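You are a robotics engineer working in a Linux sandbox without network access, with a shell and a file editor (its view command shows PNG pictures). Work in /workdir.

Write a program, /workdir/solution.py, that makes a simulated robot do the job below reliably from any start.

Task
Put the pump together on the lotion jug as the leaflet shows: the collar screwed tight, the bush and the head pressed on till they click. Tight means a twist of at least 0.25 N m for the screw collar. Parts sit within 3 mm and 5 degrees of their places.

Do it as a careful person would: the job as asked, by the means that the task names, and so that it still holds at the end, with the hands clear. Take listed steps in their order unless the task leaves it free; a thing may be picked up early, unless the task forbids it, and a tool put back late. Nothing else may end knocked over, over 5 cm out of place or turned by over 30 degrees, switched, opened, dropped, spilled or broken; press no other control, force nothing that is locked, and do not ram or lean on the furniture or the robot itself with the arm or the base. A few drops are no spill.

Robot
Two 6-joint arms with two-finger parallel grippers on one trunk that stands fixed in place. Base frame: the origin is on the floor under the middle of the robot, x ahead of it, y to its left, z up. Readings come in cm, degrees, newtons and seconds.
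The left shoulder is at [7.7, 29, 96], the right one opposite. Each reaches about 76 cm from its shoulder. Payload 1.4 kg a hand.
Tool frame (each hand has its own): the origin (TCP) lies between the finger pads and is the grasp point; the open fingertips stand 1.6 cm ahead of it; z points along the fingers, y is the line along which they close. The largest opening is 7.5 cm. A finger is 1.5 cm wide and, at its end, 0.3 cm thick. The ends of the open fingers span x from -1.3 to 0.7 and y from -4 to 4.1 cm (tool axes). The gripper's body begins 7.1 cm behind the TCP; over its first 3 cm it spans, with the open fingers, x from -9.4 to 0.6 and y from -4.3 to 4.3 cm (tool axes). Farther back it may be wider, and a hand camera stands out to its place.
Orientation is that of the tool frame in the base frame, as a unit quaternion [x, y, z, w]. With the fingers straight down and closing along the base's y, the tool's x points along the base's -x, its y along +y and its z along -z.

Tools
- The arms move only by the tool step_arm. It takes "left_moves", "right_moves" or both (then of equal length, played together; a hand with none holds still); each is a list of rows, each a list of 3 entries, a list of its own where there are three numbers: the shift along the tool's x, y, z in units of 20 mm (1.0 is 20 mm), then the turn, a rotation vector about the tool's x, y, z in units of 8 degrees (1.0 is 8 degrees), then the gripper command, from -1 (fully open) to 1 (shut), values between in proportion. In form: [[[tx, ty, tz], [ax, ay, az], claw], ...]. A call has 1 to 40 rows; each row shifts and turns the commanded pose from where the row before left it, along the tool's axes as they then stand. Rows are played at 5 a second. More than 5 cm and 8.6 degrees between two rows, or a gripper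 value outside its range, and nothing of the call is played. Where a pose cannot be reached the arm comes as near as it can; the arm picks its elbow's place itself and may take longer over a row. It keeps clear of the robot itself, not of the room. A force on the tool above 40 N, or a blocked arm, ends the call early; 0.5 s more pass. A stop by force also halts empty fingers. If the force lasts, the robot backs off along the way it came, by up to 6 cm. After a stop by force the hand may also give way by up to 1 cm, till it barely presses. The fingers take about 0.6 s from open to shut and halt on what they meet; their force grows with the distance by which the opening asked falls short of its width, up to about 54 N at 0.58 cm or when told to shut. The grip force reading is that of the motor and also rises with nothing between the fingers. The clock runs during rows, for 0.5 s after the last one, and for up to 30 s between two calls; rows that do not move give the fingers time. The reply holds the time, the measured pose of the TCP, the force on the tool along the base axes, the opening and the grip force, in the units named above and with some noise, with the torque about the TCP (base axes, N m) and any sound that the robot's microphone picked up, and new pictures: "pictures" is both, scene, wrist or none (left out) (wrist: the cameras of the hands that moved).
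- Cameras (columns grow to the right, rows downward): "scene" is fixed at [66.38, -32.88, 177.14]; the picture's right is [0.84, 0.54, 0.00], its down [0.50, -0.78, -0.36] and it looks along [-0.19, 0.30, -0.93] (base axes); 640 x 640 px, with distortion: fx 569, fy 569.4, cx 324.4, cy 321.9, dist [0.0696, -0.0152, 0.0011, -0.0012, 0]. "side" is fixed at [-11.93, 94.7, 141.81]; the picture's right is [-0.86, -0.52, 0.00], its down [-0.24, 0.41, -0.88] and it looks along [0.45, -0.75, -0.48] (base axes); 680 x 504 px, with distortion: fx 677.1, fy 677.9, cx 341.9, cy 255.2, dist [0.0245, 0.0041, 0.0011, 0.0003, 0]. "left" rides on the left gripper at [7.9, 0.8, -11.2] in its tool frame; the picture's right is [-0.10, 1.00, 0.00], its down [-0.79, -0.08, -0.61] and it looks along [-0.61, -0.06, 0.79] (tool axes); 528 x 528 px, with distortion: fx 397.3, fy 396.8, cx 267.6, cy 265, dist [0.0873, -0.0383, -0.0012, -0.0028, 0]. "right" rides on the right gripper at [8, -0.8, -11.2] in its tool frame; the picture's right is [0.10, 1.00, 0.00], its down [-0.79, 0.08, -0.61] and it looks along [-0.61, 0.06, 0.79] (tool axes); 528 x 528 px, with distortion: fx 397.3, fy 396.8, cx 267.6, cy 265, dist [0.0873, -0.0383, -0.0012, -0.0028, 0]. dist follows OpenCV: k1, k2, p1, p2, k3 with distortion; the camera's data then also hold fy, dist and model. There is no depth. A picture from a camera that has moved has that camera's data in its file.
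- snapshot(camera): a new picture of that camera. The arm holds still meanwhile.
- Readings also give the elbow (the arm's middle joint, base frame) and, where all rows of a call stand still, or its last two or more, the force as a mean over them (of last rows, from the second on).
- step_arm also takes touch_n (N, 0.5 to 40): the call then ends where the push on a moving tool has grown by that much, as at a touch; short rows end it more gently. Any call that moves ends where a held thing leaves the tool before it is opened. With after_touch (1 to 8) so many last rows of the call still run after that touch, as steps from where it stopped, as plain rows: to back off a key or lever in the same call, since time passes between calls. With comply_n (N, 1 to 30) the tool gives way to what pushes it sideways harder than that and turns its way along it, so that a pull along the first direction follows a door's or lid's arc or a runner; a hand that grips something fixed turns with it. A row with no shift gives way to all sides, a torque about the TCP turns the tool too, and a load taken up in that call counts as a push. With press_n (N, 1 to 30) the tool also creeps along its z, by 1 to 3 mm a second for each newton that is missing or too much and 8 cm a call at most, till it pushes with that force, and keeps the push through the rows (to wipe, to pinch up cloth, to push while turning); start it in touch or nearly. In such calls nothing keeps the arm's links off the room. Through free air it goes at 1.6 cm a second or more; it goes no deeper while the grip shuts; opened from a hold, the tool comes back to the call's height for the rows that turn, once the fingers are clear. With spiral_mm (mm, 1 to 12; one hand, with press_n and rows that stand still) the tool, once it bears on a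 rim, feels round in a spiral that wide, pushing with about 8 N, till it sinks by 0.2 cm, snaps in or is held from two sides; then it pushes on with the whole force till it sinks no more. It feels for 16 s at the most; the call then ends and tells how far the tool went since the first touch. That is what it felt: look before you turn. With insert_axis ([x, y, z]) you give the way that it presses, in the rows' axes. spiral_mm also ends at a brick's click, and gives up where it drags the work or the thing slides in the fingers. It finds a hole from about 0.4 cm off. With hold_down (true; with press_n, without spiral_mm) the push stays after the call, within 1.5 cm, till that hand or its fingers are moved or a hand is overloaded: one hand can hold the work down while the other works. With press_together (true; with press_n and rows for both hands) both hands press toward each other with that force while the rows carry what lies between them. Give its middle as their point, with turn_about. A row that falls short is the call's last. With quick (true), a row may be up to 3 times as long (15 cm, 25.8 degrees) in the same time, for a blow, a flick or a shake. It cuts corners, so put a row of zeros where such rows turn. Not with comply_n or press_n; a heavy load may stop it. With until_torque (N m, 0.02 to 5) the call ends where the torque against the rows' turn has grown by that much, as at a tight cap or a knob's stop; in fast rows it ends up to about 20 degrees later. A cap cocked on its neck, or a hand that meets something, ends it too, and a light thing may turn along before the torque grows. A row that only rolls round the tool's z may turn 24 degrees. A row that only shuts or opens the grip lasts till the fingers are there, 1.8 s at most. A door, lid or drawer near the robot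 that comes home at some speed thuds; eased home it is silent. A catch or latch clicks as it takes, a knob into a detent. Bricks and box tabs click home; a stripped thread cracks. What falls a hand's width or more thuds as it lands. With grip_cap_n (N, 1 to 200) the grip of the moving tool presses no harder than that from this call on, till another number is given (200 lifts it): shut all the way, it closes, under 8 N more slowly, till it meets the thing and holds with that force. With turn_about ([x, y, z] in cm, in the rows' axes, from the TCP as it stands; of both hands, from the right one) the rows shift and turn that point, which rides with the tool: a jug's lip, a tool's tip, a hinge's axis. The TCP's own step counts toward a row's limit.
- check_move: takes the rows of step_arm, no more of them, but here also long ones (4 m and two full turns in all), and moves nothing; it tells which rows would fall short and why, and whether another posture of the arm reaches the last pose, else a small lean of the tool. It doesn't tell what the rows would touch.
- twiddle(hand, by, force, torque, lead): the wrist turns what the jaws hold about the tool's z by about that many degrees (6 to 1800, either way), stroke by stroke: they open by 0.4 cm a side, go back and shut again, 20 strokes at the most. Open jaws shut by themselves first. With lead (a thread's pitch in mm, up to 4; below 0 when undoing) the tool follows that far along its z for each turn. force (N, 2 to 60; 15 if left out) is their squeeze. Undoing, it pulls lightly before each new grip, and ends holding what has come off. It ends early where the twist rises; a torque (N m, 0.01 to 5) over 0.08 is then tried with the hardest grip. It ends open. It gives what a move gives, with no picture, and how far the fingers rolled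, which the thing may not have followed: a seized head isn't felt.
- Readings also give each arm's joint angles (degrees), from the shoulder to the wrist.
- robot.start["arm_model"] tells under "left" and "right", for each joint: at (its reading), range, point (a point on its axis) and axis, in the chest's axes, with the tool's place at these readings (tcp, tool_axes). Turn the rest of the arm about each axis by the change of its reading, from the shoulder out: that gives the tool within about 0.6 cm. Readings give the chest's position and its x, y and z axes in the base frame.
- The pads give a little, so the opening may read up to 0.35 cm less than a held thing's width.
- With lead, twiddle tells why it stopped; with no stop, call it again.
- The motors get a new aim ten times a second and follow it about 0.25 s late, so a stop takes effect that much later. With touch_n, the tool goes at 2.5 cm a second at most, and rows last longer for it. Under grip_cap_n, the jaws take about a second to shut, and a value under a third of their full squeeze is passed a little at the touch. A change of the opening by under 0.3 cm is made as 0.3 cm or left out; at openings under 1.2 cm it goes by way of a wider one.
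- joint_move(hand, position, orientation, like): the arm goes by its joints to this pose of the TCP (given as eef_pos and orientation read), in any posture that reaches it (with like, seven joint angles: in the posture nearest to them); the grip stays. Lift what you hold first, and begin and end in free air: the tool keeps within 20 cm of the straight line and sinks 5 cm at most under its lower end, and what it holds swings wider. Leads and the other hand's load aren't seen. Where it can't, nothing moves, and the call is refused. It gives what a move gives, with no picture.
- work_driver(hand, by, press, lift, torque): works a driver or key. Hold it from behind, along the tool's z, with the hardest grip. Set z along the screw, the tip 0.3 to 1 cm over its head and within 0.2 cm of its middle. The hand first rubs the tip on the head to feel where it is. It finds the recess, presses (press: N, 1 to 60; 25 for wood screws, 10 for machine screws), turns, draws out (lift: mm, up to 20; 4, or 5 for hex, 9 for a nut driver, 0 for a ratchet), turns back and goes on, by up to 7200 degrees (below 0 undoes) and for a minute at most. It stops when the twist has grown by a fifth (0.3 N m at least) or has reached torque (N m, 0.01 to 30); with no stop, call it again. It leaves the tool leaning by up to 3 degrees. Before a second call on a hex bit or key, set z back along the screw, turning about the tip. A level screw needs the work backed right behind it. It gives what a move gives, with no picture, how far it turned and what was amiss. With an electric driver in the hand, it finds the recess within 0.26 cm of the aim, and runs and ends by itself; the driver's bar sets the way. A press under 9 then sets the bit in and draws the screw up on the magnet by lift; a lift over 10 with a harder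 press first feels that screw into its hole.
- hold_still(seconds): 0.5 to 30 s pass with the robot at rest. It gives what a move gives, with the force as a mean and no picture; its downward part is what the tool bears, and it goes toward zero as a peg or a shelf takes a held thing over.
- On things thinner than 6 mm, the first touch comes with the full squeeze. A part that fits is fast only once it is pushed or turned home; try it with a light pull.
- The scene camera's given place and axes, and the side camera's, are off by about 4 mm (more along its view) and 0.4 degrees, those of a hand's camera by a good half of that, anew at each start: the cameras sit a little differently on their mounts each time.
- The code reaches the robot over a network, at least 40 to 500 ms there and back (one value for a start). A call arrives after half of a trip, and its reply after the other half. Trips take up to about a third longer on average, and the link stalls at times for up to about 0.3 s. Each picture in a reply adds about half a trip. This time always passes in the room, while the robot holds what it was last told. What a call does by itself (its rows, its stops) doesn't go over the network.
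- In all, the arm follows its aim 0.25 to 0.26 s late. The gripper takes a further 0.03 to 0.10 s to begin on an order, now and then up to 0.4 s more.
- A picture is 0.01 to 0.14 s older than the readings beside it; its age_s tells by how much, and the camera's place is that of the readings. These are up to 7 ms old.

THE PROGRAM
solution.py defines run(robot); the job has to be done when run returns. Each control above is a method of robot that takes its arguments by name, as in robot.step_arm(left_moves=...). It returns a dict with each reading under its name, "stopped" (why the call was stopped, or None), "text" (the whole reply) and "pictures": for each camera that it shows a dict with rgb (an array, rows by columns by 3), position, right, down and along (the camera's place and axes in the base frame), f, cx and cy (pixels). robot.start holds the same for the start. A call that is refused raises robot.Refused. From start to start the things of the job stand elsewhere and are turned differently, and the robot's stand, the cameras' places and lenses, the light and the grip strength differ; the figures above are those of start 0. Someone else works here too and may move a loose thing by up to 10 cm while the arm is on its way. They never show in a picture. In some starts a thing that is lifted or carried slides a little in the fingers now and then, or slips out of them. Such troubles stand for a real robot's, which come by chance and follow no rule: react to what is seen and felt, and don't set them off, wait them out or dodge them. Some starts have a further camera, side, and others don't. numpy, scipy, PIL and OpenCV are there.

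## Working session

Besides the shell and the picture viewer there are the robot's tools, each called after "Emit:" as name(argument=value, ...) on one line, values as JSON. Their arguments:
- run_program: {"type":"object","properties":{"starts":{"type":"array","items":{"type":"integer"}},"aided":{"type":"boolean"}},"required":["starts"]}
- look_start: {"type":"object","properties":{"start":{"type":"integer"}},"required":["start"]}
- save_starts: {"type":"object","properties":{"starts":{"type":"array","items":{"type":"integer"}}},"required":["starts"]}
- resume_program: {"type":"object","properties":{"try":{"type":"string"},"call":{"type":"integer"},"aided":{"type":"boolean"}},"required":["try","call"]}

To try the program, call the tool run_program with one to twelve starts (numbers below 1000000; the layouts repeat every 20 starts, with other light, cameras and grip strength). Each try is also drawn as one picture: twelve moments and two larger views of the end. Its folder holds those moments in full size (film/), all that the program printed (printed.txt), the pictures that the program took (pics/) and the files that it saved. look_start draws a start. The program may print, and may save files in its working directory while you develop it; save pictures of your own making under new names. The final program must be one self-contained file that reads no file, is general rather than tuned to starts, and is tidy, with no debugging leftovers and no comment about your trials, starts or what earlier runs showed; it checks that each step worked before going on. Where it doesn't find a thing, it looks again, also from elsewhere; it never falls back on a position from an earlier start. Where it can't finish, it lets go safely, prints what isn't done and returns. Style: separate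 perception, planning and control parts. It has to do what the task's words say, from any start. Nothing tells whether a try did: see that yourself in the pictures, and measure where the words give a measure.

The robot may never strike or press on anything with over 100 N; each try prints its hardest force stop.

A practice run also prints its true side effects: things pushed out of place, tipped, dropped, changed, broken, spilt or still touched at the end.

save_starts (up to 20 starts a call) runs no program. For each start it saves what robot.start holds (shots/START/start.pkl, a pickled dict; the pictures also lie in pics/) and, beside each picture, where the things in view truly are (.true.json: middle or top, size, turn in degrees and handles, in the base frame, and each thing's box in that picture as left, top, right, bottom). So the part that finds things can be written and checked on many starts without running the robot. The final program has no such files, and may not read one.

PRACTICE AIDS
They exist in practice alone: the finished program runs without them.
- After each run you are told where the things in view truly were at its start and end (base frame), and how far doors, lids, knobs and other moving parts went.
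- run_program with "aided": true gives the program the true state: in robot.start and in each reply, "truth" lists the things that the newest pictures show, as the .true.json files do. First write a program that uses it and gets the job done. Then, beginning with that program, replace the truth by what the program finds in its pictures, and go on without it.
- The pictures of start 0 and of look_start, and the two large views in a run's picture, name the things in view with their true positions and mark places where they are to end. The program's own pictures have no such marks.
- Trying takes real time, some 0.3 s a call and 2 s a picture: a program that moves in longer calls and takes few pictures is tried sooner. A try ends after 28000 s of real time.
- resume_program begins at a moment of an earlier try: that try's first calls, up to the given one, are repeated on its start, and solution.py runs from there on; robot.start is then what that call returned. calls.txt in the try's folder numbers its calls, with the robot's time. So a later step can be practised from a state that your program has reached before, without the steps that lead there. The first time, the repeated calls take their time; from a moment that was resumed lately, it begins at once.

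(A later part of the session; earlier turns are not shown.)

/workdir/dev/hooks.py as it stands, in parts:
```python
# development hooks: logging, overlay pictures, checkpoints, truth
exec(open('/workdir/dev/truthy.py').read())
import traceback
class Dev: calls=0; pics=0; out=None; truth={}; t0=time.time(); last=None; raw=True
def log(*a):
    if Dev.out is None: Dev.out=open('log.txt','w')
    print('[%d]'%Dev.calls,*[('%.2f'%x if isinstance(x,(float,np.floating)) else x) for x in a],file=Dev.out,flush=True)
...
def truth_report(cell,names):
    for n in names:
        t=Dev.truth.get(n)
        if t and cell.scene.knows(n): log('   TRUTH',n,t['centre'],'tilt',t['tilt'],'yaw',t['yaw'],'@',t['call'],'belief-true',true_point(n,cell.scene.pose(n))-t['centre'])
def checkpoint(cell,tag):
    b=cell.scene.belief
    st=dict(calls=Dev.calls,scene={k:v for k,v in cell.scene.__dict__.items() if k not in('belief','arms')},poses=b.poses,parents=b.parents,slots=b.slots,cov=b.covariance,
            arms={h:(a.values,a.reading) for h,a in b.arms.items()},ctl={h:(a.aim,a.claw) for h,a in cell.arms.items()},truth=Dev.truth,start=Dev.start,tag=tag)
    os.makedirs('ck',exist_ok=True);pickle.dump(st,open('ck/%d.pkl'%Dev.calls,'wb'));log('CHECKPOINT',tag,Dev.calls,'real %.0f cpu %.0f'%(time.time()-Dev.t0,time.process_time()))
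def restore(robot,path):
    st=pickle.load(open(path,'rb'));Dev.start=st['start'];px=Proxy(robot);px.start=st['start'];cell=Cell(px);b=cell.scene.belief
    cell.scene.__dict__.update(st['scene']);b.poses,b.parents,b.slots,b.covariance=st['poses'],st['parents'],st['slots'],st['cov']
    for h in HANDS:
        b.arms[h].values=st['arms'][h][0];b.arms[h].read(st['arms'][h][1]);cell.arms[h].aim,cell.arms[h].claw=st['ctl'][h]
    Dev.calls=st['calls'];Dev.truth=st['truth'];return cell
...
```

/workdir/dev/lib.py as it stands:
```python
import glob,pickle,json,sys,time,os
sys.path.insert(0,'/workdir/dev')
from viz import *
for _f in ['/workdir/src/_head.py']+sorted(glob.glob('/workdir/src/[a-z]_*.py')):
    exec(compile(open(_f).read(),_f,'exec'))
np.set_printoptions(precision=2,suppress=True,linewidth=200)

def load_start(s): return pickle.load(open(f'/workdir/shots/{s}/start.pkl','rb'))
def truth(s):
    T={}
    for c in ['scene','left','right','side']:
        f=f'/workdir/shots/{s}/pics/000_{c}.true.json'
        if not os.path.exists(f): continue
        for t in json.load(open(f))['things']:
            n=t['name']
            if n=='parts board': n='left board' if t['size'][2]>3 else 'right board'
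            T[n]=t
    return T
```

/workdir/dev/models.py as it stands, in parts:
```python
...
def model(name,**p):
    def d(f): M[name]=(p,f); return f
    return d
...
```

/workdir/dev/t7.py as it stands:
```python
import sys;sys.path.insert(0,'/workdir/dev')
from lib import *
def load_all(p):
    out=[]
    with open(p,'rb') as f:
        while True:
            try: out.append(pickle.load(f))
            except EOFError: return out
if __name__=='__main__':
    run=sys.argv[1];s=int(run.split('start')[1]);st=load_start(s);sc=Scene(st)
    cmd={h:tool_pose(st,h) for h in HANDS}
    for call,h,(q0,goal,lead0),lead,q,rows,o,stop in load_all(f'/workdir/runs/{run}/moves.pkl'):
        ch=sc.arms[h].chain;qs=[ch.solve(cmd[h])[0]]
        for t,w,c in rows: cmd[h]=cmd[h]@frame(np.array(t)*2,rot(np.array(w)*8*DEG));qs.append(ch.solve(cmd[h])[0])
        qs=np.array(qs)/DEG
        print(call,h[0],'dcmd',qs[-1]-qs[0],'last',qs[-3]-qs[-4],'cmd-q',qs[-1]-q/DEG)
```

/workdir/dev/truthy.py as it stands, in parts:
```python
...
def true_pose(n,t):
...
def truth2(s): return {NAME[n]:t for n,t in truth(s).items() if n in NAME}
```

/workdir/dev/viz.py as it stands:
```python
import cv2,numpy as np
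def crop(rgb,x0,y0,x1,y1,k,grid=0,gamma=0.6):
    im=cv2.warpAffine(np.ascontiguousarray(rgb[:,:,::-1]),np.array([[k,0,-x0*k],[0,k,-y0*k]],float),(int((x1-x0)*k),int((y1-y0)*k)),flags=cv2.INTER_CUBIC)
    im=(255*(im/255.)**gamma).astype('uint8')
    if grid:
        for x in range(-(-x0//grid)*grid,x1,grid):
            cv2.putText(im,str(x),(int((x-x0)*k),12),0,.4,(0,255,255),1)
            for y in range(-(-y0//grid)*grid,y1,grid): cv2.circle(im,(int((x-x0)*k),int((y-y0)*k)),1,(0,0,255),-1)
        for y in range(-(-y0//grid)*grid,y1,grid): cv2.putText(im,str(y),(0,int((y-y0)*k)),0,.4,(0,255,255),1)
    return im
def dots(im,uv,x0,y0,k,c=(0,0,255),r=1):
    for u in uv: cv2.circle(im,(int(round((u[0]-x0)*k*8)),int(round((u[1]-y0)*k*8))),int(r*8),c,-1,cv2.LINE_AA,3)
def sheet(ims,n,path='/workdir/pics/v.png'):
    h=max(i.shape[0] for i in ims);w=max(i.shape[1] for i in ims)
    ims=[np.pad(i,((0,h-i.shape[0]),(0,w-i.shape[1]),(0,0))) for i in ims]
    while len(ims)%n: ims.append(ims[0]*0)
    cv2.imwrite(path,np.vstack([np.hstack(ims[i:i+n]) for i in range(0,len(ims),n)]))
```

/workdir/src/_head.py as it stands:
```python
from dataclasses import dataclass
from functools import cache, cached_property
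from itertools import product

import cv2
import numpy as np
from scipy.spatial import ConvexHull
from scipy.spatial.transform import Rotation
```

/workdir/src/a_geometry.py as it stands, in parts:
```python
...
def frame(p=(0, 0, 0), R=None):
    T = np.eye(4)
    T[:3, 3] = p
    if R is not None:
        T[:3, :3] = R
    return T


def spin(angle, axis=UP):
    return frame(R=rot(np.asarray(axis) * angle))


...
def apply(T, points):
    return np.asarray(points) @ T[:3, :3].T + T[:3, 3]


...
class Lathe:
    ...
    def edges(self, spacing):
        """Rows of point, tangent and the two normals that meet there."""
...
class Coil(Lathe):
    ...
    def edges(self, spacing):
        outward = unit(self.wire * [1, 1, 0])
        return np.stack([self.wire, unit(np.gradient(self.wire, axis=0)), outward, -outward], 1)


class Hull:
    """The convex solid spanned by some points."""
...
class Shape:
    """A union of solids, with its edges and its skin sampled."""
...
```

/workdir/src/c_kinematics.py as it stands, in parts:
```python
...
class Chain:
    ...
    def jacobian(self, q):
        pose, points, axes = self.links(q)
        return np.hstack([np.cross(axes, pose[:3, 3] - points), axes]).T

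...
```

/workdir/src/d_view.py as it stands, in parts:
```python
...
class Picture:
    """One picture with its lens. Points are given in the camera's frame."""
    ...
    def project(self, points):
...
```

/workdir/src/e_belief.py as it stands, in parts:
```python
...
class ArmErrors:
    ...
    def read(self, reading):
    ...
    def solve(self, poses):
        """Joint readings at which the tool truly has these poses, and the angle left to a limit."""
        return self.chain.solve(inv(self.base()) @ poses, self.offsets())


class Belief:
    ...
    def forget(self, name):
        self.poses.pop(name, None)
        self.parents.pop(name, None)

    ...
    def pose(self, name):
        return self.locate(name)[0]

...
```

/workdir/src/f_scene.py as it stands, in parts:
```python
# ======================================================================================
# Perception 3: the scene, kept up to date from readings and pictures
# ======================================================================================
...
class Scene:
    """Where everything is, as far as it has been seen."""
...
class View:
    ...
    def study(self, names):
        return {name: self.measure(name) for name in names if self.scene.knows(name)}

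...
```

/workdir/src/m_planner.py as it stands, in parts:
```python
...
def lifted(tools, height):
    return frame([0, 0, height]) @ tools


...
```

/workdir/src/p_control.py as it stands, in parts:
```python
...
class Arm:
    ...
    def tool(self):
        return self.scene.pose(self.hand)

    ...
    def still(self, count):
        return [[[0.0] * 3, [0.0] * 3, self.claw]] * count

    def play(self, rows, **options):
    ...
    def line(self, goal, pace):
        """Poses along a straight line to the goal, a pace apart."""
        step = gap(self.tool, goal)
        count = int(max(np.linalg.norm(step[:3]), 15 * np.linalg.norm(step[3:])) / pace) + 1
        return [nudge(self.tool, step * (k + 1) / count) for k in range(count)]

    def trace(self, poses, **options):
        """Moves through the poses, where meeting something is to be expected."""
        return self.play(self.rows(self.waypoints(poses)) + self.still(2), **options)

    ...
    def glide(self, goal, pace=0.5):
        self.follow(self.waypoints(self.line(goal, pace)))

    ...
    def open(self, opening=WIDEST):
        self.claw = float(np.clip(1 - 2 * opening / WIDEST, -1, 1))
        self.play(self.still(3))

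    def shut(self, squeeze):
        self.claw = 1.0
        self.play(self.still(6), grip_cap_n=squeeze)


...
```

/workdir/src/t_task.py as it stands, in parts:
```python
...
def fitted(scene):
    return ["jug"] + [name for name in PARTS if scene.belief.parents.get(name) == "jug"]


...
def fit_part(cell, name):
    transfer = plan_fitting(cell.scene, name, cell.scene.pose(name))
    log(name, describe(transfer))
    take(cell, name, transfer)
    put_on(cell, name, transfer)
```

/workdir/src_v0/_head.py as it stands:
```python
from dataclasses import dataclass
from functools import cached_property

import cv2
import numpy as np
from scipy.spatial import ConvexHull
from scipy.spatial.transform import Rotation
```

Emit:
resume_program(try="015_start6", call=385, aided=true)

```text
start 6: the program ran to its end; ended at 933 s after 143 calls; force stops 0; side effects: none; picture: runs/016_start6/film.png
truly, at the start (base frame, cm): neck gasket middle [36.0, 24.0, 75.7], turned -97.0 degrees; pump barrel middle [44.1, 28.6, 76.5], turned 105.0 degrees; steel ball middle [54.5, 27.8, 75.5], turned 71.0 degrees; pump spring middle [36.0, 29.4, 77.0], turned -79.0 degrees; pump piston middle [52.3, 18.9, 78.3], turned -106.0 degrees; blue ball middle [37.2, -40.5, 75.4], turned -159.0 degrees; lock clip middle [46.2, -31.6, 75.8], turned 147.0 degrees; guide bush middle [40.6, -20.0, 75.3], turned 119.0 degrees; screw collar middle [50.0, -19.8, 75.8], turned -69.0 degrees; pump head middle [54.7, -28.1, 76.2], turned -88.0 degrees; lotion jug middle [42.5, -3.0, 80.9], turned -90.0 degrees; jug holder middle [42.5, -3.0, 75.5], turned -90.0 degrees; parts board middle [48.3, -33.3, 75.0], turned -86.0 degrees; parts board middle [43.8, 30.1, 76.1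], turned -97.0 degrees
truly, at the end (base frame, cm): neck gasket middle [42.6, -3.0, 86.7], turned -46.0 degrees; pump barrel middle [42.5, -3.0, 82.1], turned 69.0 degrees; pump piston middle [42.5, -2.9, 89.1], turned -133.0 degrees; blue ball middle [37.2, -40.5, 75.4], turned -159.0 degrees; lock clip middle [46.2, -31.6, 75.8], turned 147.0 degrees; guide bush middle [42.5, -3.0, 88.3], turned 90.0 degrees; screw collar middle [42.5, -3.0, 86.3], turned 53.0 degrees; pump head middle [54.7, -28.1, 76.2], turned -88.0 degrees; lotion jug middle [42.5, -3.0, 80.9], turned -93.0 degrees; jug holder middle [42.5, -3.0, 75.5], turned -90.0 degrees; parts board middle [48.3, -33.3, 75.0], turned -86.0 degrees; leaflet middle [78.0, 0.6, 87.3], turned -95.0 degrees; parts board middle [43.8, 30.1, 76.1], turned -97.0 degrees
```

```bash
cd /workdir/runs/016* && pwd && grep -v ' look \|STOPPED' log.txt | sed 's/stopped in row/ROW/; s/(right hand): the torque grew by the amount asked; the commanded pose is now the measured one/TQ/' | cut -c1-200
```

```text
/workdir/runs/016_start6
[395] turn 0.30 None None F [-3.6 -3.7 -0.5] M [0.3, 0.07, 0.09] z 87.40 open 5.26 TRUE [42.5, -2.9, 86.9] 160.00 1 jug -92.00 bel [42.61 -3.06 86.9 ]
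[397] open None None F [-1.   0.4  0.6] M [-0.02, -0.02, 0.01] z 87.41 open 6.95 TRUE [42.5, -3.0, 86.8] 160.00 0 jug -92.00 bel [42.56 -3.1  86.87]
[397] CHECKPOINT stroke 397 real 111 cpu 2
[406] turn 0.30 None None F [-2.6 -1.7 -0.6] M [-0.13, 0.21, 0.08] z 87.87 open 5.28 TRUE [42.5, -3.0, 86.8] 90.00 0 jug -93.00 bel [42.53 -3.09 86.85]
[408] open None None F [ 0.7 -0.7 -0.3] M [0.01, 0.0, 0.05] z 87.88 open 6.97 TRUE [42.5, -3.0, 86.8] 90.00 0 jug -93.00 bel [42.53 -3.09 86.79]
[408] CHECKPOINT stroke 408 real 127 cpu 4
[417] turn 0.30 None None F [-4.6 -4.5 -0.2] M [0.14, -0.03, 0.09] z 87.62 open 5.28 TRUE [42.5, -3.0, 86.7] 21.00 0 jug -93.00 bel [42.52 -3.06 86.77]
[419] open None None F [-0.1 -0.8 -0.3] M [0.01, -0.02, 0.04] z 87.60 open 6.99 TRUE [42.5, -3.0, 86.7] 21.00 0 jug -93.00 bel [42.51 -3.09 86.71]
[419] CHECKPOINT stroke 419 real 142 cpu 5
[428] turn 0.30 None None F [-2.2 -1.5 -0.7] M [-0.02, -0.07, 0.06] z 87.64 open 5.30 TRUE [42.5, -3.0, 86.6] -48.00 0 jug -93.00 bel [42.49 -3.07 86.7 ]
[430] open None None F [-2.6 -2.8 -0.3] M [0.03, 0.02, 0.05] z 87.70 open 6.99 TRUE [42.5, -3.0, 86.6] -48.00 0 jug -93.00 bel [42.48 -3.06 86.62]
[430] CHECKPOINT stroke 430 real 157 cpu 6
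[439] turn 0.30 None None F [-4.7 -2.5  0. ] M [0.01, -0.06, 0.1] z 87.63 open 5.28 TRUE [42.5, -3.0, 86.5] -118.00 0 jug -93.00 bel [42.47 -3.04 86.61]
[441] open None None F [0.2 0.1 0.4] M [-0.01, 0.01, 0.02] z 87.64 open 6.99 TRUE [42.5, -3.0, 86.5] -118.00 0 jug -93.00 bel [42.45 -3.01 86.54]
[441] CHECKPOINT stroke 441 real 175 cpu 7
[450] turn 0.30 None None F [0.5 0.  0.3] M [-0.27, 0.23, 0.04] z 87.37 open 5.28 TRUE [42.5, -3.0, 86.5] 173.00 0 jug -93.00 bel [42.45 -3.02 86.52]
[452] open None None F [2.4 1.5 1.3] M [-0.04, 0.0, 0.04] z 87.48 open 6.99 TRUE [42.5, -3.0, 86.5] 173.00 0 jug -93.00 bel [42.44 -3.01 86.46]
[452] CHECKPOINT stroke 452 real 197 cpu 9
[461] turn 0.30 None None F [-2.4 -2.5 -0.3] M [-0.16, 0.13, 0.05] z 87.24 open 5.28 TRUE [42.5, -3.0, 86.4] 103.00 0 jug -93.00 bel [42.44 -3.01 86.45]
[463] open None None F [-1.1 -1.3  0.2] M [-0.01, -0.01, 0.07] z 87.36 open 6.97 TRUE [42.5, -3.0, 86.4] 103.00 0 jug -93.00 bel [42.43 -2.99 86.39]
[463] CHECKPOINT stroke 463 real 219 cpu 10
[472] turn 0.30 ROW 17 TQ None F [-2.  -0.5  0.6] M [0.33, -0.21, -0.18] z 87.24 open 5.26 TRUE [42.5, -3.0, 86.4] 59.00 0 jug -93.00 bel [42.43 -3.   86.37]
[474] hold None None F [-0.8 -0.3  0.3] M [0.37, -0.02, -0.12] z 87.24 open 5.26 TRUE [42.5, -2.9, 86.4] 59.00 0 jug -93.00 bel [42.43 -2.99 86.37]
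[476] open None None F [ 1.1 -0.4  0.4] M [-0.03, -0.01, 0.01] z 87.25 open 6.95 TRUE [42.5, -3.0, 86.3] 59.00 0 jug -93.00 bel [42.4  -2.99 86.33]
[476] CHECKPOINT stroke 476 real 240 cpu 12
[485] turn 0.55 ROW 4 TQ None F [-0.4  0.1 -0.3] M [0.15, 0.15, -0.13] z 87.22 open 5.26 TRUE [42.5, -3.0, 86.3] 57.00 0 jug -93.00 bel [42.41 -2.97 86.34]
[487] hold None None F [ 0.  -0.4 -0.4] M [-0.06, -0.1, -0.16] z 87.21 open 5.26 TRUE [42.5, -3.0, 86.3] 57.00 0 jug -93.00 bel [42.4  -2.97 86.33]
[489] open None None F [-0.9 -0.6  0. ] M [-0.04, 0.01, 0.0] z 87.20 open 6.97 TRUE [42.5, -3.0, 86.3] 57.00 0 jug -93.00 bel [42.39 -2.96 86.3 ]
[489] CHECKPOINT stroke 489 real 255 cpu 13
[498] turn 0.80 ROW 4 TQ None F [ 0.6 -1.1  0.4] M [0.17, 0.19, -0.03] z 87.23 open 5.24 TRUE [42.5, -3.0, 86.3] 55.00 0 jug -93.00 bel [42.42 -2.96 86.33]
[500] hold None None F [-0.7 -0.5 -0.5] M [0.04, 0.12, 0.03] z 87.23 open 5.24 TRUE [42.5, -3.0, 86.3] 55.00 0 jug -93.00 bel [42.42 -2.96 86.33]
[502] open None None F [-1.4 -1.6  0.4] M [0.02, 0.01, -0.04] z 87.18 open 7.05 TRUE [42.5, -3.0, 86.3] 56.00 0 jug -93.00 bel [42.4  -2.95 86.3 ]
[502] CHECKPOINT stroke 502 real 269 cpu 14
[511] turn 1.05 ROW 4 TQ None F [ 0.9 -0.5  0.4] M [0.16, 0.13, 0.05] z 87.08 open 5.22 TRUE [42.5, -3.0, 86.3] 54.00 0 jug -93.00 bel [42.42 -2.95 86.33]
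[513] hold None None F [1.5 0.3 0.3] M [0.05, 0.05, 0.06] z 87.08 open 5.22 TRUE [42.5, -3.0, 86.3] 54.00 0 jug -93.00 bel [42.42 -2.95 86.33]
[515] open None None F [-2.7 -1.6 -1.8] M [-0.02, 0.02, 0.0] z 87.07 open 7.03 TRUE [42.5, -3.0, 86.3] 54.00 0 jug -93.00 bel [42.4  -2.95 86.3 ]
[515] CHECKPOINT stroke 515 real 282 cpu 15
[524] turn 1.30 ROW 4 TQ None F [-0.1 -1.9  0.8] M [0.18, 0.29, 0.09] z 87.29 open 5.24 TRUE [42.5, -3.0, 86.3] 53.00 0 jug -93.00 bel [42.45 -2.95 86.33]
[526] hold None None F [-1.6 -1.4  1. ] M [0.1, 0.25, 0.04] z 87.28 open 5.24 TRUE [42.5, -3.0, 86.3] 53.00 0 jug -93.00 bel [42.44 -2.95 86.33]
[528] open None None F [ 0.4 -0.3 -0.5] M [-0.01, 0.0, 0.02] z 87.28 open 7.05 TRUE [42.5, -3.0, 86.3] 53.00 0 jug -93.00 bel [42.43 -2.94 86.29]
[528] CHECKPOINT stroke 528 real 295 cpu 17
```

```bash
cd /workdir
cat > solution.py <<'EOF'
exec(open('/workdir/dev/lib.py').read());exec(compile(open('/workdir/dev/hooks.py').read(),'hooks','exec'))
def run(robot):
    try:
        cell=restore(robot,'/workdir/runs/016_start6/ck/528.pkl');Dev.raw=False;sc=cell.scene
        arm=cell.arms['right']
        def look():
            for h in HANDS: cell.look(h).study(fitted(sc))
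        arm.shut(54)
        for k in range(5):
            c=frame(sc.pose('collar')[:3,3]);r=arm.trace([c@spin(-1.5*DEG)@inv(c)@arm.tool]);log('twist',r['right_ft_torque'],r['right_mean force'],(arm.aim-arm.model.q)/DEG)
        arm.open(7);arm.aim=arm.model.q
        arm.glide(lifted(arm.tool,8));sc.belief.forget('gasket')
        for n in ['blue ball','clip','head']:
            fit_part(cell,n);truth_report(cell,[n,'piston']);checkpoint(cell,n)
        R=arm.tool[:3,:3];arm.shut(10)
        def goal(h): return frame(apply(sc.pose('head'),[0,0,1.45+h]),R)@frame([-.6,0,-1.46])
        arm.glide(lifted(arm.tool,2));arm.glide(goal(1.5));look();arm.glide(goal(.3),.2);look();log(gap(arm.tool,goal(.3)))
        checkpoint(cell,'over head')
        for f in (4,10,16,22,27):
            r=arm.play(arm.still(10),press_n=f,insert_axis=(-arm.tool[2,:3]).tolist());log(f,r['stopped'],r['right_mean force'],r['right_eef_pos'])
            cell.look('left').study(fitted(sc));truth_report(cell,['head','piston','clip'])
            if r.get('heard'): break
        arm.glide(lifted(arm.tool,4));look();truth_report(cell,fitted(sc));checkpoint(cell,'done')
    except Exception: log(traceback.format_exc())
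EOF
```

```text
(no output)
```

Emit:
resume_program(try="016_start6", call=528, aided=true)

```text
start 6: the program ran to its end; ended at 1186 s after 137 calls; force stops 0; side effects: none; picture: runs/017_start6/film.png
truly, at the start (base frame, cm): neck gasket middle [36.0, 24.0, 75.7], turned -97.0 degrees; pump barrel middle [44.1, 28.6, 76.5], turned 105.0 degrees; steel ball middle [54.5, 27.8, 75.5], turned 71.0 degrees; pump spring middle [36.0, 29.4, 77.0], turned -79.0 degrees; pump piston middle [52.3, 18.9, 78.3], turned -106.0 degrees; blue ball middle [37.2, -40.5, 75.4], turned -159.0 degrees; lock clip middle [46.2, -31.6, 75.8], turned 147.0 degrees; guide bush middle [40.6, -20.0, 75.3], turned 119.0 degrees; screw collar middle [50.0, -19.8, 75.8], turned -69.0 degrees; pump head middle [54.7, -28.1, 76.2], turned -88.0 degrees; lotion jug middle [42.5, -3.0, 80.9], turned -90.0 degrees; jug holder middle [42.5, -3.0, 75.5], turned -90.0 degrees; parts board middle [48.3, -33.3, 75.0], turned -86.0 degrees; parts board middle [43.8, 30.1, 76.1], turned -97.0 degrees
truly, at the end (base frame, cm): pump barrel middle [42.5, -3.0, 82.1], turned 69.0 degrees; pump piston middle [42.5, -2.9, 89.1], turned -133.0 degrees; blue ball middle [42.6, -2.9, 91.8], turned -102.0 degrees; lock clip middle [43.2, -3.0, 90.2], turned -91.0 degrees; guide bush middle [42.5, -3.0, 88.3], turned 90.0 degrees; screw collar middle [42.5, -3.0, 86.3], turned 54.0 degrees; pump head middle [40.7, -2.8, 92.7], turned -93.0 degrees; lotion jug middle [42.5, -3.0, 80.9], turned -93.0 degrees; jug holder middle [42.5, -3.0, 75.5], turned -90.0 degrees; parts board middle [43.8, 30.1, 76.1], turned -97.0 degrees; leaflet middle [78.0, 0.6, 87.3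], turned -95.0 degrees; parts board middle [48.3, -33.3, 75.0], turned -86.0 degrees
```

```bash
cd /workdir/runs/017* && pwd && grep -v ' look \|before' log.txt | cut -c1-150
```

```text
/workdir/runs/017_start6
[530] twist [-0.26, 0.46, 0.22] [4.82, 2.36, 2.61] [-0.01 -0.05  0.03 -0.34  0.6   1.79]
[531] twist [-0.22, 0.49, 0.32] [4.79, 2.44, 2.16] [ 0.07 -0.27  0.34 -0.67  0.78  2.05]
[532] twist [-0.06, 0.16, 0.24] [2.12, 0.91, -1.87] [ 0.08 -0.22  0.22 -0.53  0.65  2.02]
[533] twist [-0.1, 0.65, 0.36] [6.19, 2.68, 2.81] [ 0.13  0.03 -0.26 -0.17  0.9   2.17]
[534] twist [-0.12, 0.55, 0.4] [6.04, 2.43, 2.23] [ 0.1  -0.24  0.34 -0.67  0.66  2.  ]
[536] blue ball r 0.9 -20/0>30/20 h2.4 w1.2
[546] grasp error [-0.4   0.08  0.04  0.27  0.77 -0.16]
[547] opening 1.08
[558] miss [ 0.   -0.02] tilt 0.00 doubt [0.03 0.04 0.04 0.5  0.35 0.26]
[564] left blue ball at [-0.18 -0.04  5.52] tilt 18.89
[564]    TRUTH blue ball [42.5, -2.9, 91.8] tilt 19 yaw -108.00 @ 564 belief-true [-0.21 -0.16  0.33]
[564]    TRUTH piston [42.5, -2.9, 89.1] tilt 0 yaw -132.00 @ 564 belief-true [ 0.02 -0.04  0.01]
[564] CHECKPOINT blue ball 564 real 206 cpu 5
[564] clip r 1.1 -93/20>27/20 h0.1 w2.6
[574] grasp error [ 0.03  0.04  0.01 -0.09 -0.06  0.04]
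[575] opening 2.49
[586] miss [0.01 0.05] tilt 0.36 doubt [0.02 0.02 0.02 0.5  0.5  0.44]
[590] miss [-0.04  0.02] tilt 0.20 doubt [0.02 0.02 0.02 0.5  0.48 0.42]
[593] down None [-0.04 -0.08] 0.27
[599] left clip at [0.09 0.12 3.57] tilt 1.94
[599]    TRUTH clip [43.3, -2.9, 90.2] tilt 0 yaw -92.00 @ 599 belief-true [ 0.  0. -0.]
[599]    TRUTH piston [42.5, -2.9, 89.1] tilt 0 yaw -132.00 @ 599 belief-true [ 0.04 -0.02 -0.  ]
[599] CHECKPOINT clip 599 real 242 cpu 10
[599] head r 0.2 2/20>-3/20 h0.3 w3.8
[609] grasp error [ 0.29 -0.05  0.33 -0.05 -0.6  -0.04]
[610] opening 3.69
[621] miss [-0.19  0.05] tilt 0.11 doubt [0.03 0.02 0.02 0.38 0.31 0.24]
[625] miss [-0.02  0.09] tilt 0.22 doubt [0.02 0.02 0.02 0.38 0.31 0.23]
[629] miss [-0.06  0.03] tilt 0.33 doubt [0.02 0.02 0.02 0.38 0.31 0.22]
[633] miss [-0.06 -0.12] tilt 0.15 doubt [0.02 0.02 0.02 0.38 0.31 0.22]
[637] miss [ 0.11 -0.08] tilt 0.17 doubt [0.03 0.02 0.02 0.38 0.31 0.21]
[640] down None [ 0.04 -0.03] 0.84
[646] left head at [-0.02  0.08  6.79] tilt 0.78
[646]    TRUTH head [40.7, -2.8, 93.3] tilt 0 yaw -93.00 @ 646 belief-true [-0.07 -0.02  0.07]
[646]    TRUTH piston [42.5, -2.9, 89.1] tilt 0 yaw -132.00 @ 646 belief-true [ 0.04 -0.03 -0.  ]
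[646] CHECKPOINT head 646 real 304 cpu 17
[654] [-0.08  0.1   0.19  0.   -0.   -0.  ]
[654] CHECKPOINT over head 654 real 310 cpu 18
[655] 4 None [3.2, 2.66, 4.55] [42.76, -2.96, 96.41]
[656]    TRUTH head [40.7, -2.8, 93.3] tilt 2 yaw -93.00 @ 656 belief-true [-0.06 -0.04  0.05]
[656]    TRUTH piston [42.6, -2.9, 89.1] tilt 0 yaw -132.00 @ 656 belief-true [-0.07 -0.04 -0.  ]
[656]    TRUTH clip [43.3, -2.9, 90.2] tilt 0 yaw -92.00 @ 656 belief-true [-0.03 -0.02 -0.03]
[657] 10 None [1.83, 1.38, 9.61] [42.83, -2.9, 96.16]
[658]    TRUTH head [40.8, -2.7, 93.2] tilt 4 yaw -93.00 @ 658 belief-true [-0.09 -0.02  0.07]
[658]    TRUTH piston [42.6, -2.9, 89.1] tilt 0 yaw -133.00 @ 658 belief-true [-0.07 -0.04 -0.01]
[658]    TRUTH clip [43.3, -2.9, 90.2] tilt 0 yaw -92.00 @ 658 belief-true [-0.03 -0.02 -0.03]
[659] 16 None [-1.0, -0.74, 15.04] [42.83, -2.92, 95.87]
[660]    TRUTH head [40.8, -2.8, 93.1] tilt 4 yaw -93.00 @ 660 belief-true [-0.09  0.07  0.12]
[660]    TRUTH piston [42.6, -2.9, 89.1] tilt 0 yaw -133.00 @ 660 belief-true [-0.07 -0.04 -0.01]
[660]    TRUTH clip [43.3, -2.9, 90.2] tilt 0 yaw -92.00 @ 660 belief-true [-0.03 -0.02 -0.03]
[661] SOUND snap
[661] 22 None [-2.87, -1.9, 20.07] [42.8, -2.9, 95.4]
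[662]    TRUTH head [40.9, -2.8, 92.8] tilt 4 yaw -93.00 @ 662 belief-true [-0.21  0.12  0.03]
[662]    TRUTH piston [42.6, -2.9, 89.1] tilt 1 yaw -133.00 @ 662 belief-true [-0.07 -0.04 -0.01]
[662]    TRUTH clip [43.3, -2.9, 90.2] tilt 0 yaw -92.00 @ 662 belief-true [-0.03 -0.02 -0.03]
[665]    TRUTH jug [42.5, -3.0, 80.9] tilt 0 yaw -93.00 @ 665 belief-true [-0.02 -0.01 -0.05]
[665]    TRUTH barrel [42.5, -3.0, 82.1] tilt 0 yaw 69.00 @ 665 belief-true [-0.32 -0.21 -0.14]
[665]    TRUTH steel ball [42.6, -2.9, 81.2] tilt 146 yaw 73.00 @ 314 belief-true [-0.15 -0.14  0.  ]
[665]    TRUTH spring [42.6, -2.9, 83.4] tilt 0 yaw -117.00 @ 314 belief-true [-0.17 -0.11  0.  ]
[665]    TRUTH piston [42.5, -2.9, 89.1] tilt 0 yaw -133.00 @ 665 belief-true [ 0.03 -0.04 -0.01]
[665]    TRUTH bush [42.5, -3.0, 88.3] tilt 0 yaw 90.00 @ 665 belief-true [-0.01  0.02  0.  ]
[665]    TRUTH collar [42.5, -3.0, 86.3] tilt 0 yaw 54.00 @ 665 belief-true [-0.01 -0.    0.02]
[665]    TRUTH blue ball [42.6, -2.9, 91.8] tilt 14 yaw -102.00 @ 665 belief-true [-0.1  -0.11  0.57]
[665]    TRUTH clip [43.2, -3.0, 90.2] tilt 0 yaw -91.00 @ 665 belief-true [0.   0.03 0.01]
[665]    TRUTH head [40.7, -2.8, 92.7] tilt 2 yaw -93.00 @ 665 belief-true [ 0.08 -0.05  0.03]
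[665] CHECKPOINT done 665 real 337 cpu 20
```

```bash
cd /workdir
cat > dev/t8.py <<'EOF'
import sys;sys.path.insert(0,'/workdir/dev')
from t7 import *
D=[]
for run in sys.argv[1:]:
    s=int(run.split('start')[1])%20;st=load_start(s);sc=Scene(st);cmd={}
    for call,h,(q0,goal,aim0),aim,q,rows,o,stop in load_all(f'/workdir/runs/{run}/moves.pkl'):
        ch=sc.arms[h].chain
        if h not in cmd: cmd[h]=ch.pose(aim0)
        c0=ch.solve(cmd[h])[0]
        for t,w,c in rows: cmd[h]=cmd[h]@frame(np.array(t)*2,rot(np.array(w)*8*DEG))
        c1=ch.solve(cmd[h])[0]
        if not o: D.append((call,h=='left',len(rows),q0/DEG,goal/DEG,q/DEG,c0/DEG,c1/DEG,ch.jacobian(q)))
        if stop: cmd[h]=ch.pose(q)
n=np.array([d[2] for d in D]);q0,goal,q,c0,c1=(np.array([d[k] for d in D]) for k in range(3,8))
small=np.abs(goal-q0).max(1)<7
print(len(D),small.sum())
for j in range(6):
    dq=(goal-q0)[:,j];e=(q-goal)[:,j]*np.sign(dq);l=(c1-q)[:,j]
    print('j',j,' | '.join('%.2f-%.1f n%d over %.2f sd %.2f lead+ %.2f(%.2f) lead- %.2f(%.2f)'%(a,b,m.sum(),e[m].mean(),e[m].std(),l[m&(dq>0)].mean(),l[m&(dq>0)].std(),l[m&(dq<0)].mean(),l[m&(dq<0)].std()) for a,b in((0,.12),(.12,.8),(.8,7)) if (m:=small&(abs(dq)>=a)&(abs(dq)<b)).sum()>4))
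E=np.array([d[8][:3]@(d[5]-d[4])*DEG for d in D])[small];print('xyz rms',np.sqrt((E**2).mean(0)))
for j in range(6): print(j,np.sqrt(np.mean([np.sum((d[8][:2,j]*(d[5]-d[4])[j]*DEG)**2) for d,s in zip(D,small) if s])))
EOF
OMP_NUM_THREADS=1 python dev/t8.py 013_start6 2>&1 | grep -v Warn; grep -E '^\[(2[12][0-9])\]   move' runs/013_start6/log.txt | cut -c1-160
```

```text
100 68
j 0 0.00-0.1 n39 over 0.07 sd 0.11 lead+ -0.06(0.09) lead- -0.14(0.08) | 0.12-0.8 n26 over 0.07 sd 0.14 lead+ 0.02(0.12) lead- -0.10(0.11)
j 1 0.00-0.1 n5 over -0.18 sd 0.16 lead+ 0.22(0.00) lead- -0.08(0.16) | 0.12-0.8 n31 over -0.01 sd 0.25 lead+ 0.36(0.28) lead- -0.18(0.24) | 0.80-7.0 n32 over 0.00 sd 0.23 lead+ 0.20(0.16) lead- -0.32(0.21)
j 2 0.12-0.8 n17 over 0.21 sd 0.21 lead+ 0.08(0.15) lead- 0.05(0.21) | 0.80-7.0 n51 over 0.15 sd 0.50 lead+ -0.08(0.55) lead- -0.23(0.52)
j 3 0.80-7.0 n66 over -0.01 sd 0.37 lead+ 0.53(0.40) lead- -0.42(0.43)
j 4 0.00-0.1 n49 over 0.00 sd 0.11 lead+ 0.28(0.22) lead- -0.07(0.24) | 0.12-0.8 n18 over 0.06 sd 0.22 lead+ 0.44(0.16) lead- -0.16(0.17)
j 5 0.00-0.1 n47 over -0.02 sd 0.10 lead+ 0.35(0.26) lead- 0.02(0.25) | 0.12-0.8 n19 over -0.04 sd 0.13 lead+ 0.57(0.21) lead- -0.46(0.10)
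xyz rms [0.12 0.1  0.19]
0 0.11537931491465375
1 0.048705628236884665
2 0.20968894876271416
3 0.14267999318594587
4 0.04395957632517214
5 0.009839255481895726
[211]   move l 6 dq [-0.36 -0.48  3.36 -3.04 -0.02 -0.37] err [-0.15  0.6  -1.44  0.95  0.02 -0.05] xyz [0.18 0.03 0.17] F [ 1.3 -1.4  1.2]
[212]   move l 8 dq [ 0.27 -0.92  4.17 -3.4   0.07  0.26] err [-0.09  0.17  0.47 -0.33 -0.24 -0.32] xyz [-0.01  0.06 -0.36] F [ 4.3 -3.3  0.6]
[215]   move l 7 dq [ 0.16 -0.17 -2.91  2.5   0.07  0.14] err [ 0.06 -0.16  0.39 -0.41  0.05 -0.11] xyz [ 0.   -0.05 -0.03] F [-1.5  2.2 -1.5]
[216]   move l 8 dq [-0.08 -0.11  2.45 -2.09 -0.08 -0.06] err [-0.03  0.03  0.42 -0.45  0.08  0.09] xyz [ 0.05  0.02 -0.21] F [ 4.8 -4.7  1.6]
[219]   move l 7 dq [ 0.09  0.03 -2.87  2.58  0.02  0.1 ] err [ 0.14 -0.27  0.1  -0.39  0.01  0.12] xyz [ 0.01 -0.18  0.21] F [-3.8  3.1 -3.1]
[220]   move l 9 dq [-0.1  -0.01  2.73 -2.08  0.   -0.11] err [-0.26  0.15  0.68 -0.47 -0.13 -0.04] xyz [ 0.07  0.19 -0.44] F [ 3.1 -3.2  0.7]
[223]   move l 7 dq [ 0.15  0.47 -4.03  3.12  0.11  0.12] err [ 0.05  0.23  0.03  0.02 -0.09 -0.15] xyz [-0.05 -0.03 -0.21] F [-3.4  2.9 -1.8]
[224]   move l 7 dq [ 0.11 -0.54  2.84 -2.52  0.06  0.1 ] err [-0.01  0.03 -0.01  0.33 -0.06  0.04] xyz [-0.11  0.08 -0.05] F [ 4.2 -4.3  1.8]
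[227]   move l 6 dq [ 0.16  0.19 -2.71  1.99  0.1   0.14] err [-0.03  0.5  -1.33  0.82 -0.08 -0.23] xyz [ 0.11 -0.07  0.21] F [-4.   3.9 -2.4]
[228]   move l 9 dq [ 0.03 -0.8   4.22 -3.35  0.02  0.02] err [ 0.12  0.01  0.54 -0.01  0.29  0.1 ] xyz [-0.17  0.12 -0.29] F [ 5.4 -4.4  0.7]
```

```bash
cd /workdir && cat > /tmp/a.py <<'EOF'
import sys;sys.path.insert(0,'/workdir/dev')
from lib import *
exec(open('/workdir/dev/truthy.py').read())
im=np.full((520,900,3),255,'uint8');P=lambda p:(int(450-p[1]*7),int(520-(p[0]-20)*7))
col={'gasket':(0,0,255),'barrel':(0,0,0),'steel ball':(128,128,128),'spring':(200,0,200),'piston':(0,150,150),'bush':(150,150,0),'collar':(0,100,0),'blue ball':(255,0,0),'clip':(0,140,255),'head':(60,60,120),'jug':(0,200,0),'left board':(200,200,200),'right board':(200,200,200)}
for x in range(20,95,10): cv2.putText(im,str(x),P((x,63)),0,.4,(0,0,0));cv2.line(im,P((x,60)),P((x,-60)),(235,235,235))
for y in range(-60,61,10): cv2.putText(im,str(y),P((21,y)),0,.4,(0,0,0));cv2.line(im,P((20,y)),P((95,y)),(235,235,235))
for s in range(20):
    T=truth2(s);A=truth(s)
    for n,t in T.items():
        if 'board' in n: cv2.polylines(im,[np.array([P(p) for p in apply(true_pose(n,t),[(-12.7,-12.7,0),(12.7,-12.7,0),(12.7,12.7,0),(-12.7,12.7,0)])])],True,col[n])
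    if 'leaflet' in A: print(s,A['leaflet']['centre'],A['leaflet']['yaw'],A['leaflet']['size'],T.get('jug',{}).get('centre'),[n for n in PARTS if n not in T])
for s in range(20):
    for n,t in truth2(s).items():
        if n in col and 'board' not in n: cv2.circle(im,P(t['centre']),3,col[n],-1)
for i,(n,c) in enumerate(col.items()): cv2.putText(im,n,(800,15+13*i),0,.4,c)
cv2.imwrite('/workdir/pics/v.png',im)
ims=[cv2.resize(load_start(s)['pictures']['scene']['rgb'][:,:,::-1],(256,256),interpolation=cv2.INTER_AREA) for s in range(20)];sheet(ims,5,'/workdir/pics/w.png')
EOF
OMP_NUM_THREADS=1 python /tmp/a.py
```

```text
10 [69.7, -6.0, 87.3] -86.0 [42.0, 19.3, 26.5] [37.5, -8.0, 80.9] []
```

View /workdir/pics/v.png

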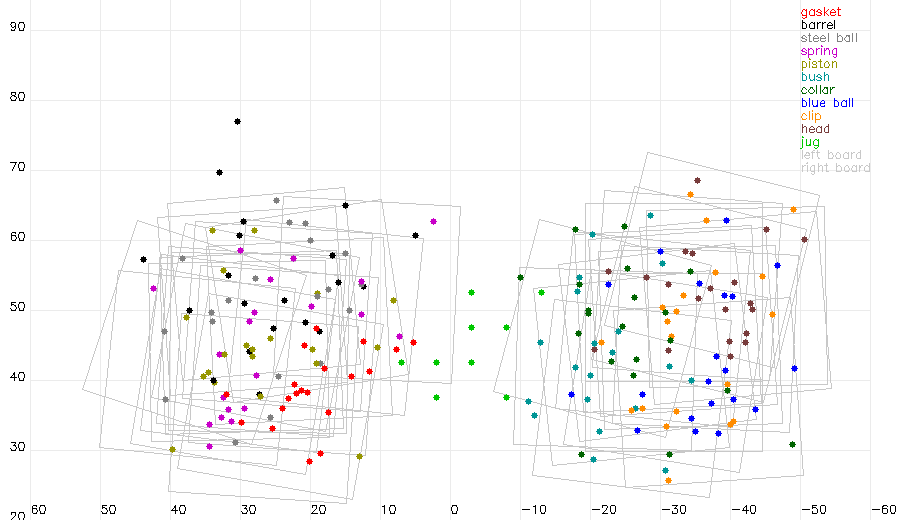

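View /workdir/pics/w.png

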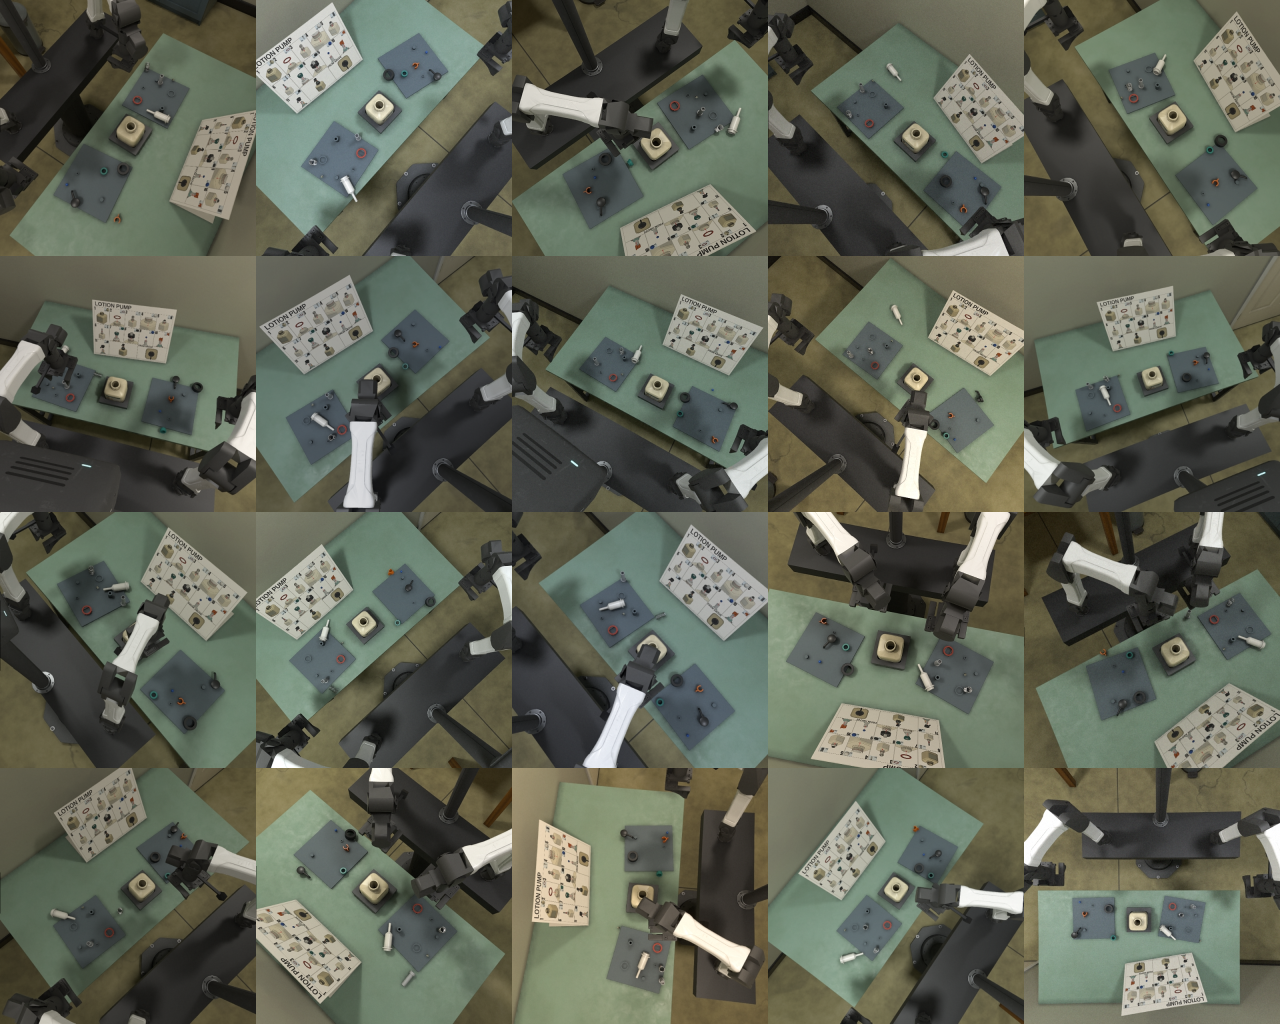

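```bash
cd /workdir && cat > /tmp/a.py <<'EOF'
import sys;sys.path.insert(0,'/workdir/dev')
from lib import *
ims=[]
for s,c,y in ((0,[84.5,3.0],-83),(6,[78.0,.6],-95),(10,[69.7,-6.0],-86)):
    P=Picture(load_start(s)['pictures']['scene']);im=crop(P.rgb,0,0,640,640,.65,gamma=1)
    sh=Shape([Hull([(x,y_,0) for x in(-9.65,9.65) for y_ in(-21,21)]+[(0,y_,26.5) for y_ in(-21,21)])],.5,3)
    T=inv(P.told_pose)@frame([*c,74])@spin((y+90)*DEG)
    dots(im,P.project(apply(T,sh.edges[:,0])),0,0,.65,r=.6);ims.append(im)
sheet(ims,3)
EOF
OMP_NUM_THREADS=1 python /tmp/a.py
```

```text
(no output)
```

View /workdir/pics/v.png

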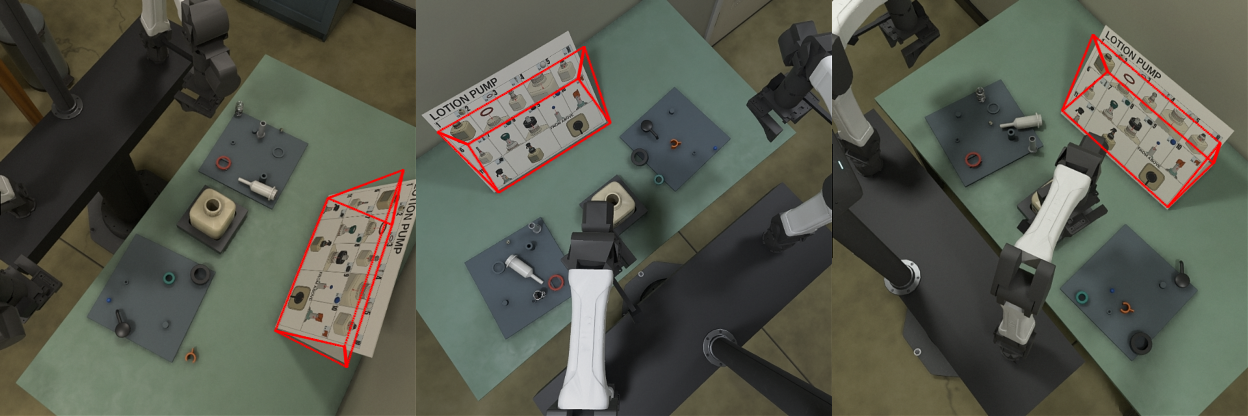

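Emit:
save_starts(starts=[100,101,102,103,104,105,106,107,108,109,110,111,112,113,114,115,116,117,118,119])

```text
shots/100: start.pkl, pics/000_scene.true.json, pics/000_right.true.json, pics/000_left.true.json, pics/000_side.true.json
shots/101: start.pkl, pics/000_scene.true.json, pics/000_right.true.json, pics/000_left.true.json, pics/000_side.true.json
shots/102: start.pkl, pics/000_scene.true.json, pics/000_right.true.json, pics/000_left.true.json, pics/000_side.true.json
shots/103: start.pkl, pics/000_scene.true.json, pics/000_right.true.json, pics/000_left.true.json, pics/000_side.true.json
shots/104: start.pkl, pics/000_scene.true.json, pics/000_right.true.json, pics/000_left.true.json, pics/000_side.true.json
shots/105: start.pkl, pics/000_scene.true.json, pics/000_right.true.json, pics/000_left.true.json, pics/000_side.true.json
shots/106: start.pkl, pics/000_scene.true.json, pics/000_right.true.json, pics/000_left.true.json, pics/000_side.true.json
shots/107: start.pkl, pics/000_scene.true.json, pics/000_right.true.json, pics/000_left.true.json, pics/000_side.true.json
shots/108: start.pkl, pics/000_scene.true.json, pics/000_right.true.json, pics/000_left.true.json, pics/000_side.true.json
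shots/109: start.pkl, pics/000_scene.true.json, pics/000_right.true.json, pics/000_left.true.json, pics/000_side.true.json
shots/110: start.pkl, pics/000_scene.true.json, pics/000_right.true.json, pics/000_left.true.json, pics/000_side.true.json
shots/111: start.pkl, pics/000_scene.true.json, pics/000_right.true.json, pics/000_left.true.json, pics/000_side.true.json
shots/112: start.pkl, pics/000_scene.true.json, pics/000_right.true.json, pics/000_left.true.json, pics/000_side.true.json
shots/113: start.pkl, pics/000_scene.true.json, pics/000_right.true.json, pics/000_left.true.json, pics/000_side.true.json
shots/114: start.pkl, pics/000_scene.true.json, pics/000_right.true.json, pics/000_left.true.json, pics/000_side.true.json
shots/115: start.pkl, pics/000_scene.true.json, pics/000_right.true.json, pics/000_left.true.json, pics/000_side.true.json
shots/116: start.pkl, pics/000_scene.true.json, pics/000_right.true.json, pics/000_left.true.json, pics/000_side.true.json
shots/117: start.pkl, pics/000_scene.true.json, pics/000_right.true.json, pics/000_left.true.json, pics/000_side.true.json
shots/118: start.pkl, pics/000_scene.true.json, pics/000_right.true.json, pics/000_left.true.json, pics/000_side.true.json
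shots/119: start.pkl, pics/000_scene.true.json, pics/000_right.true.json, pics/000_left.true.json, pics/000_side.true.json
```

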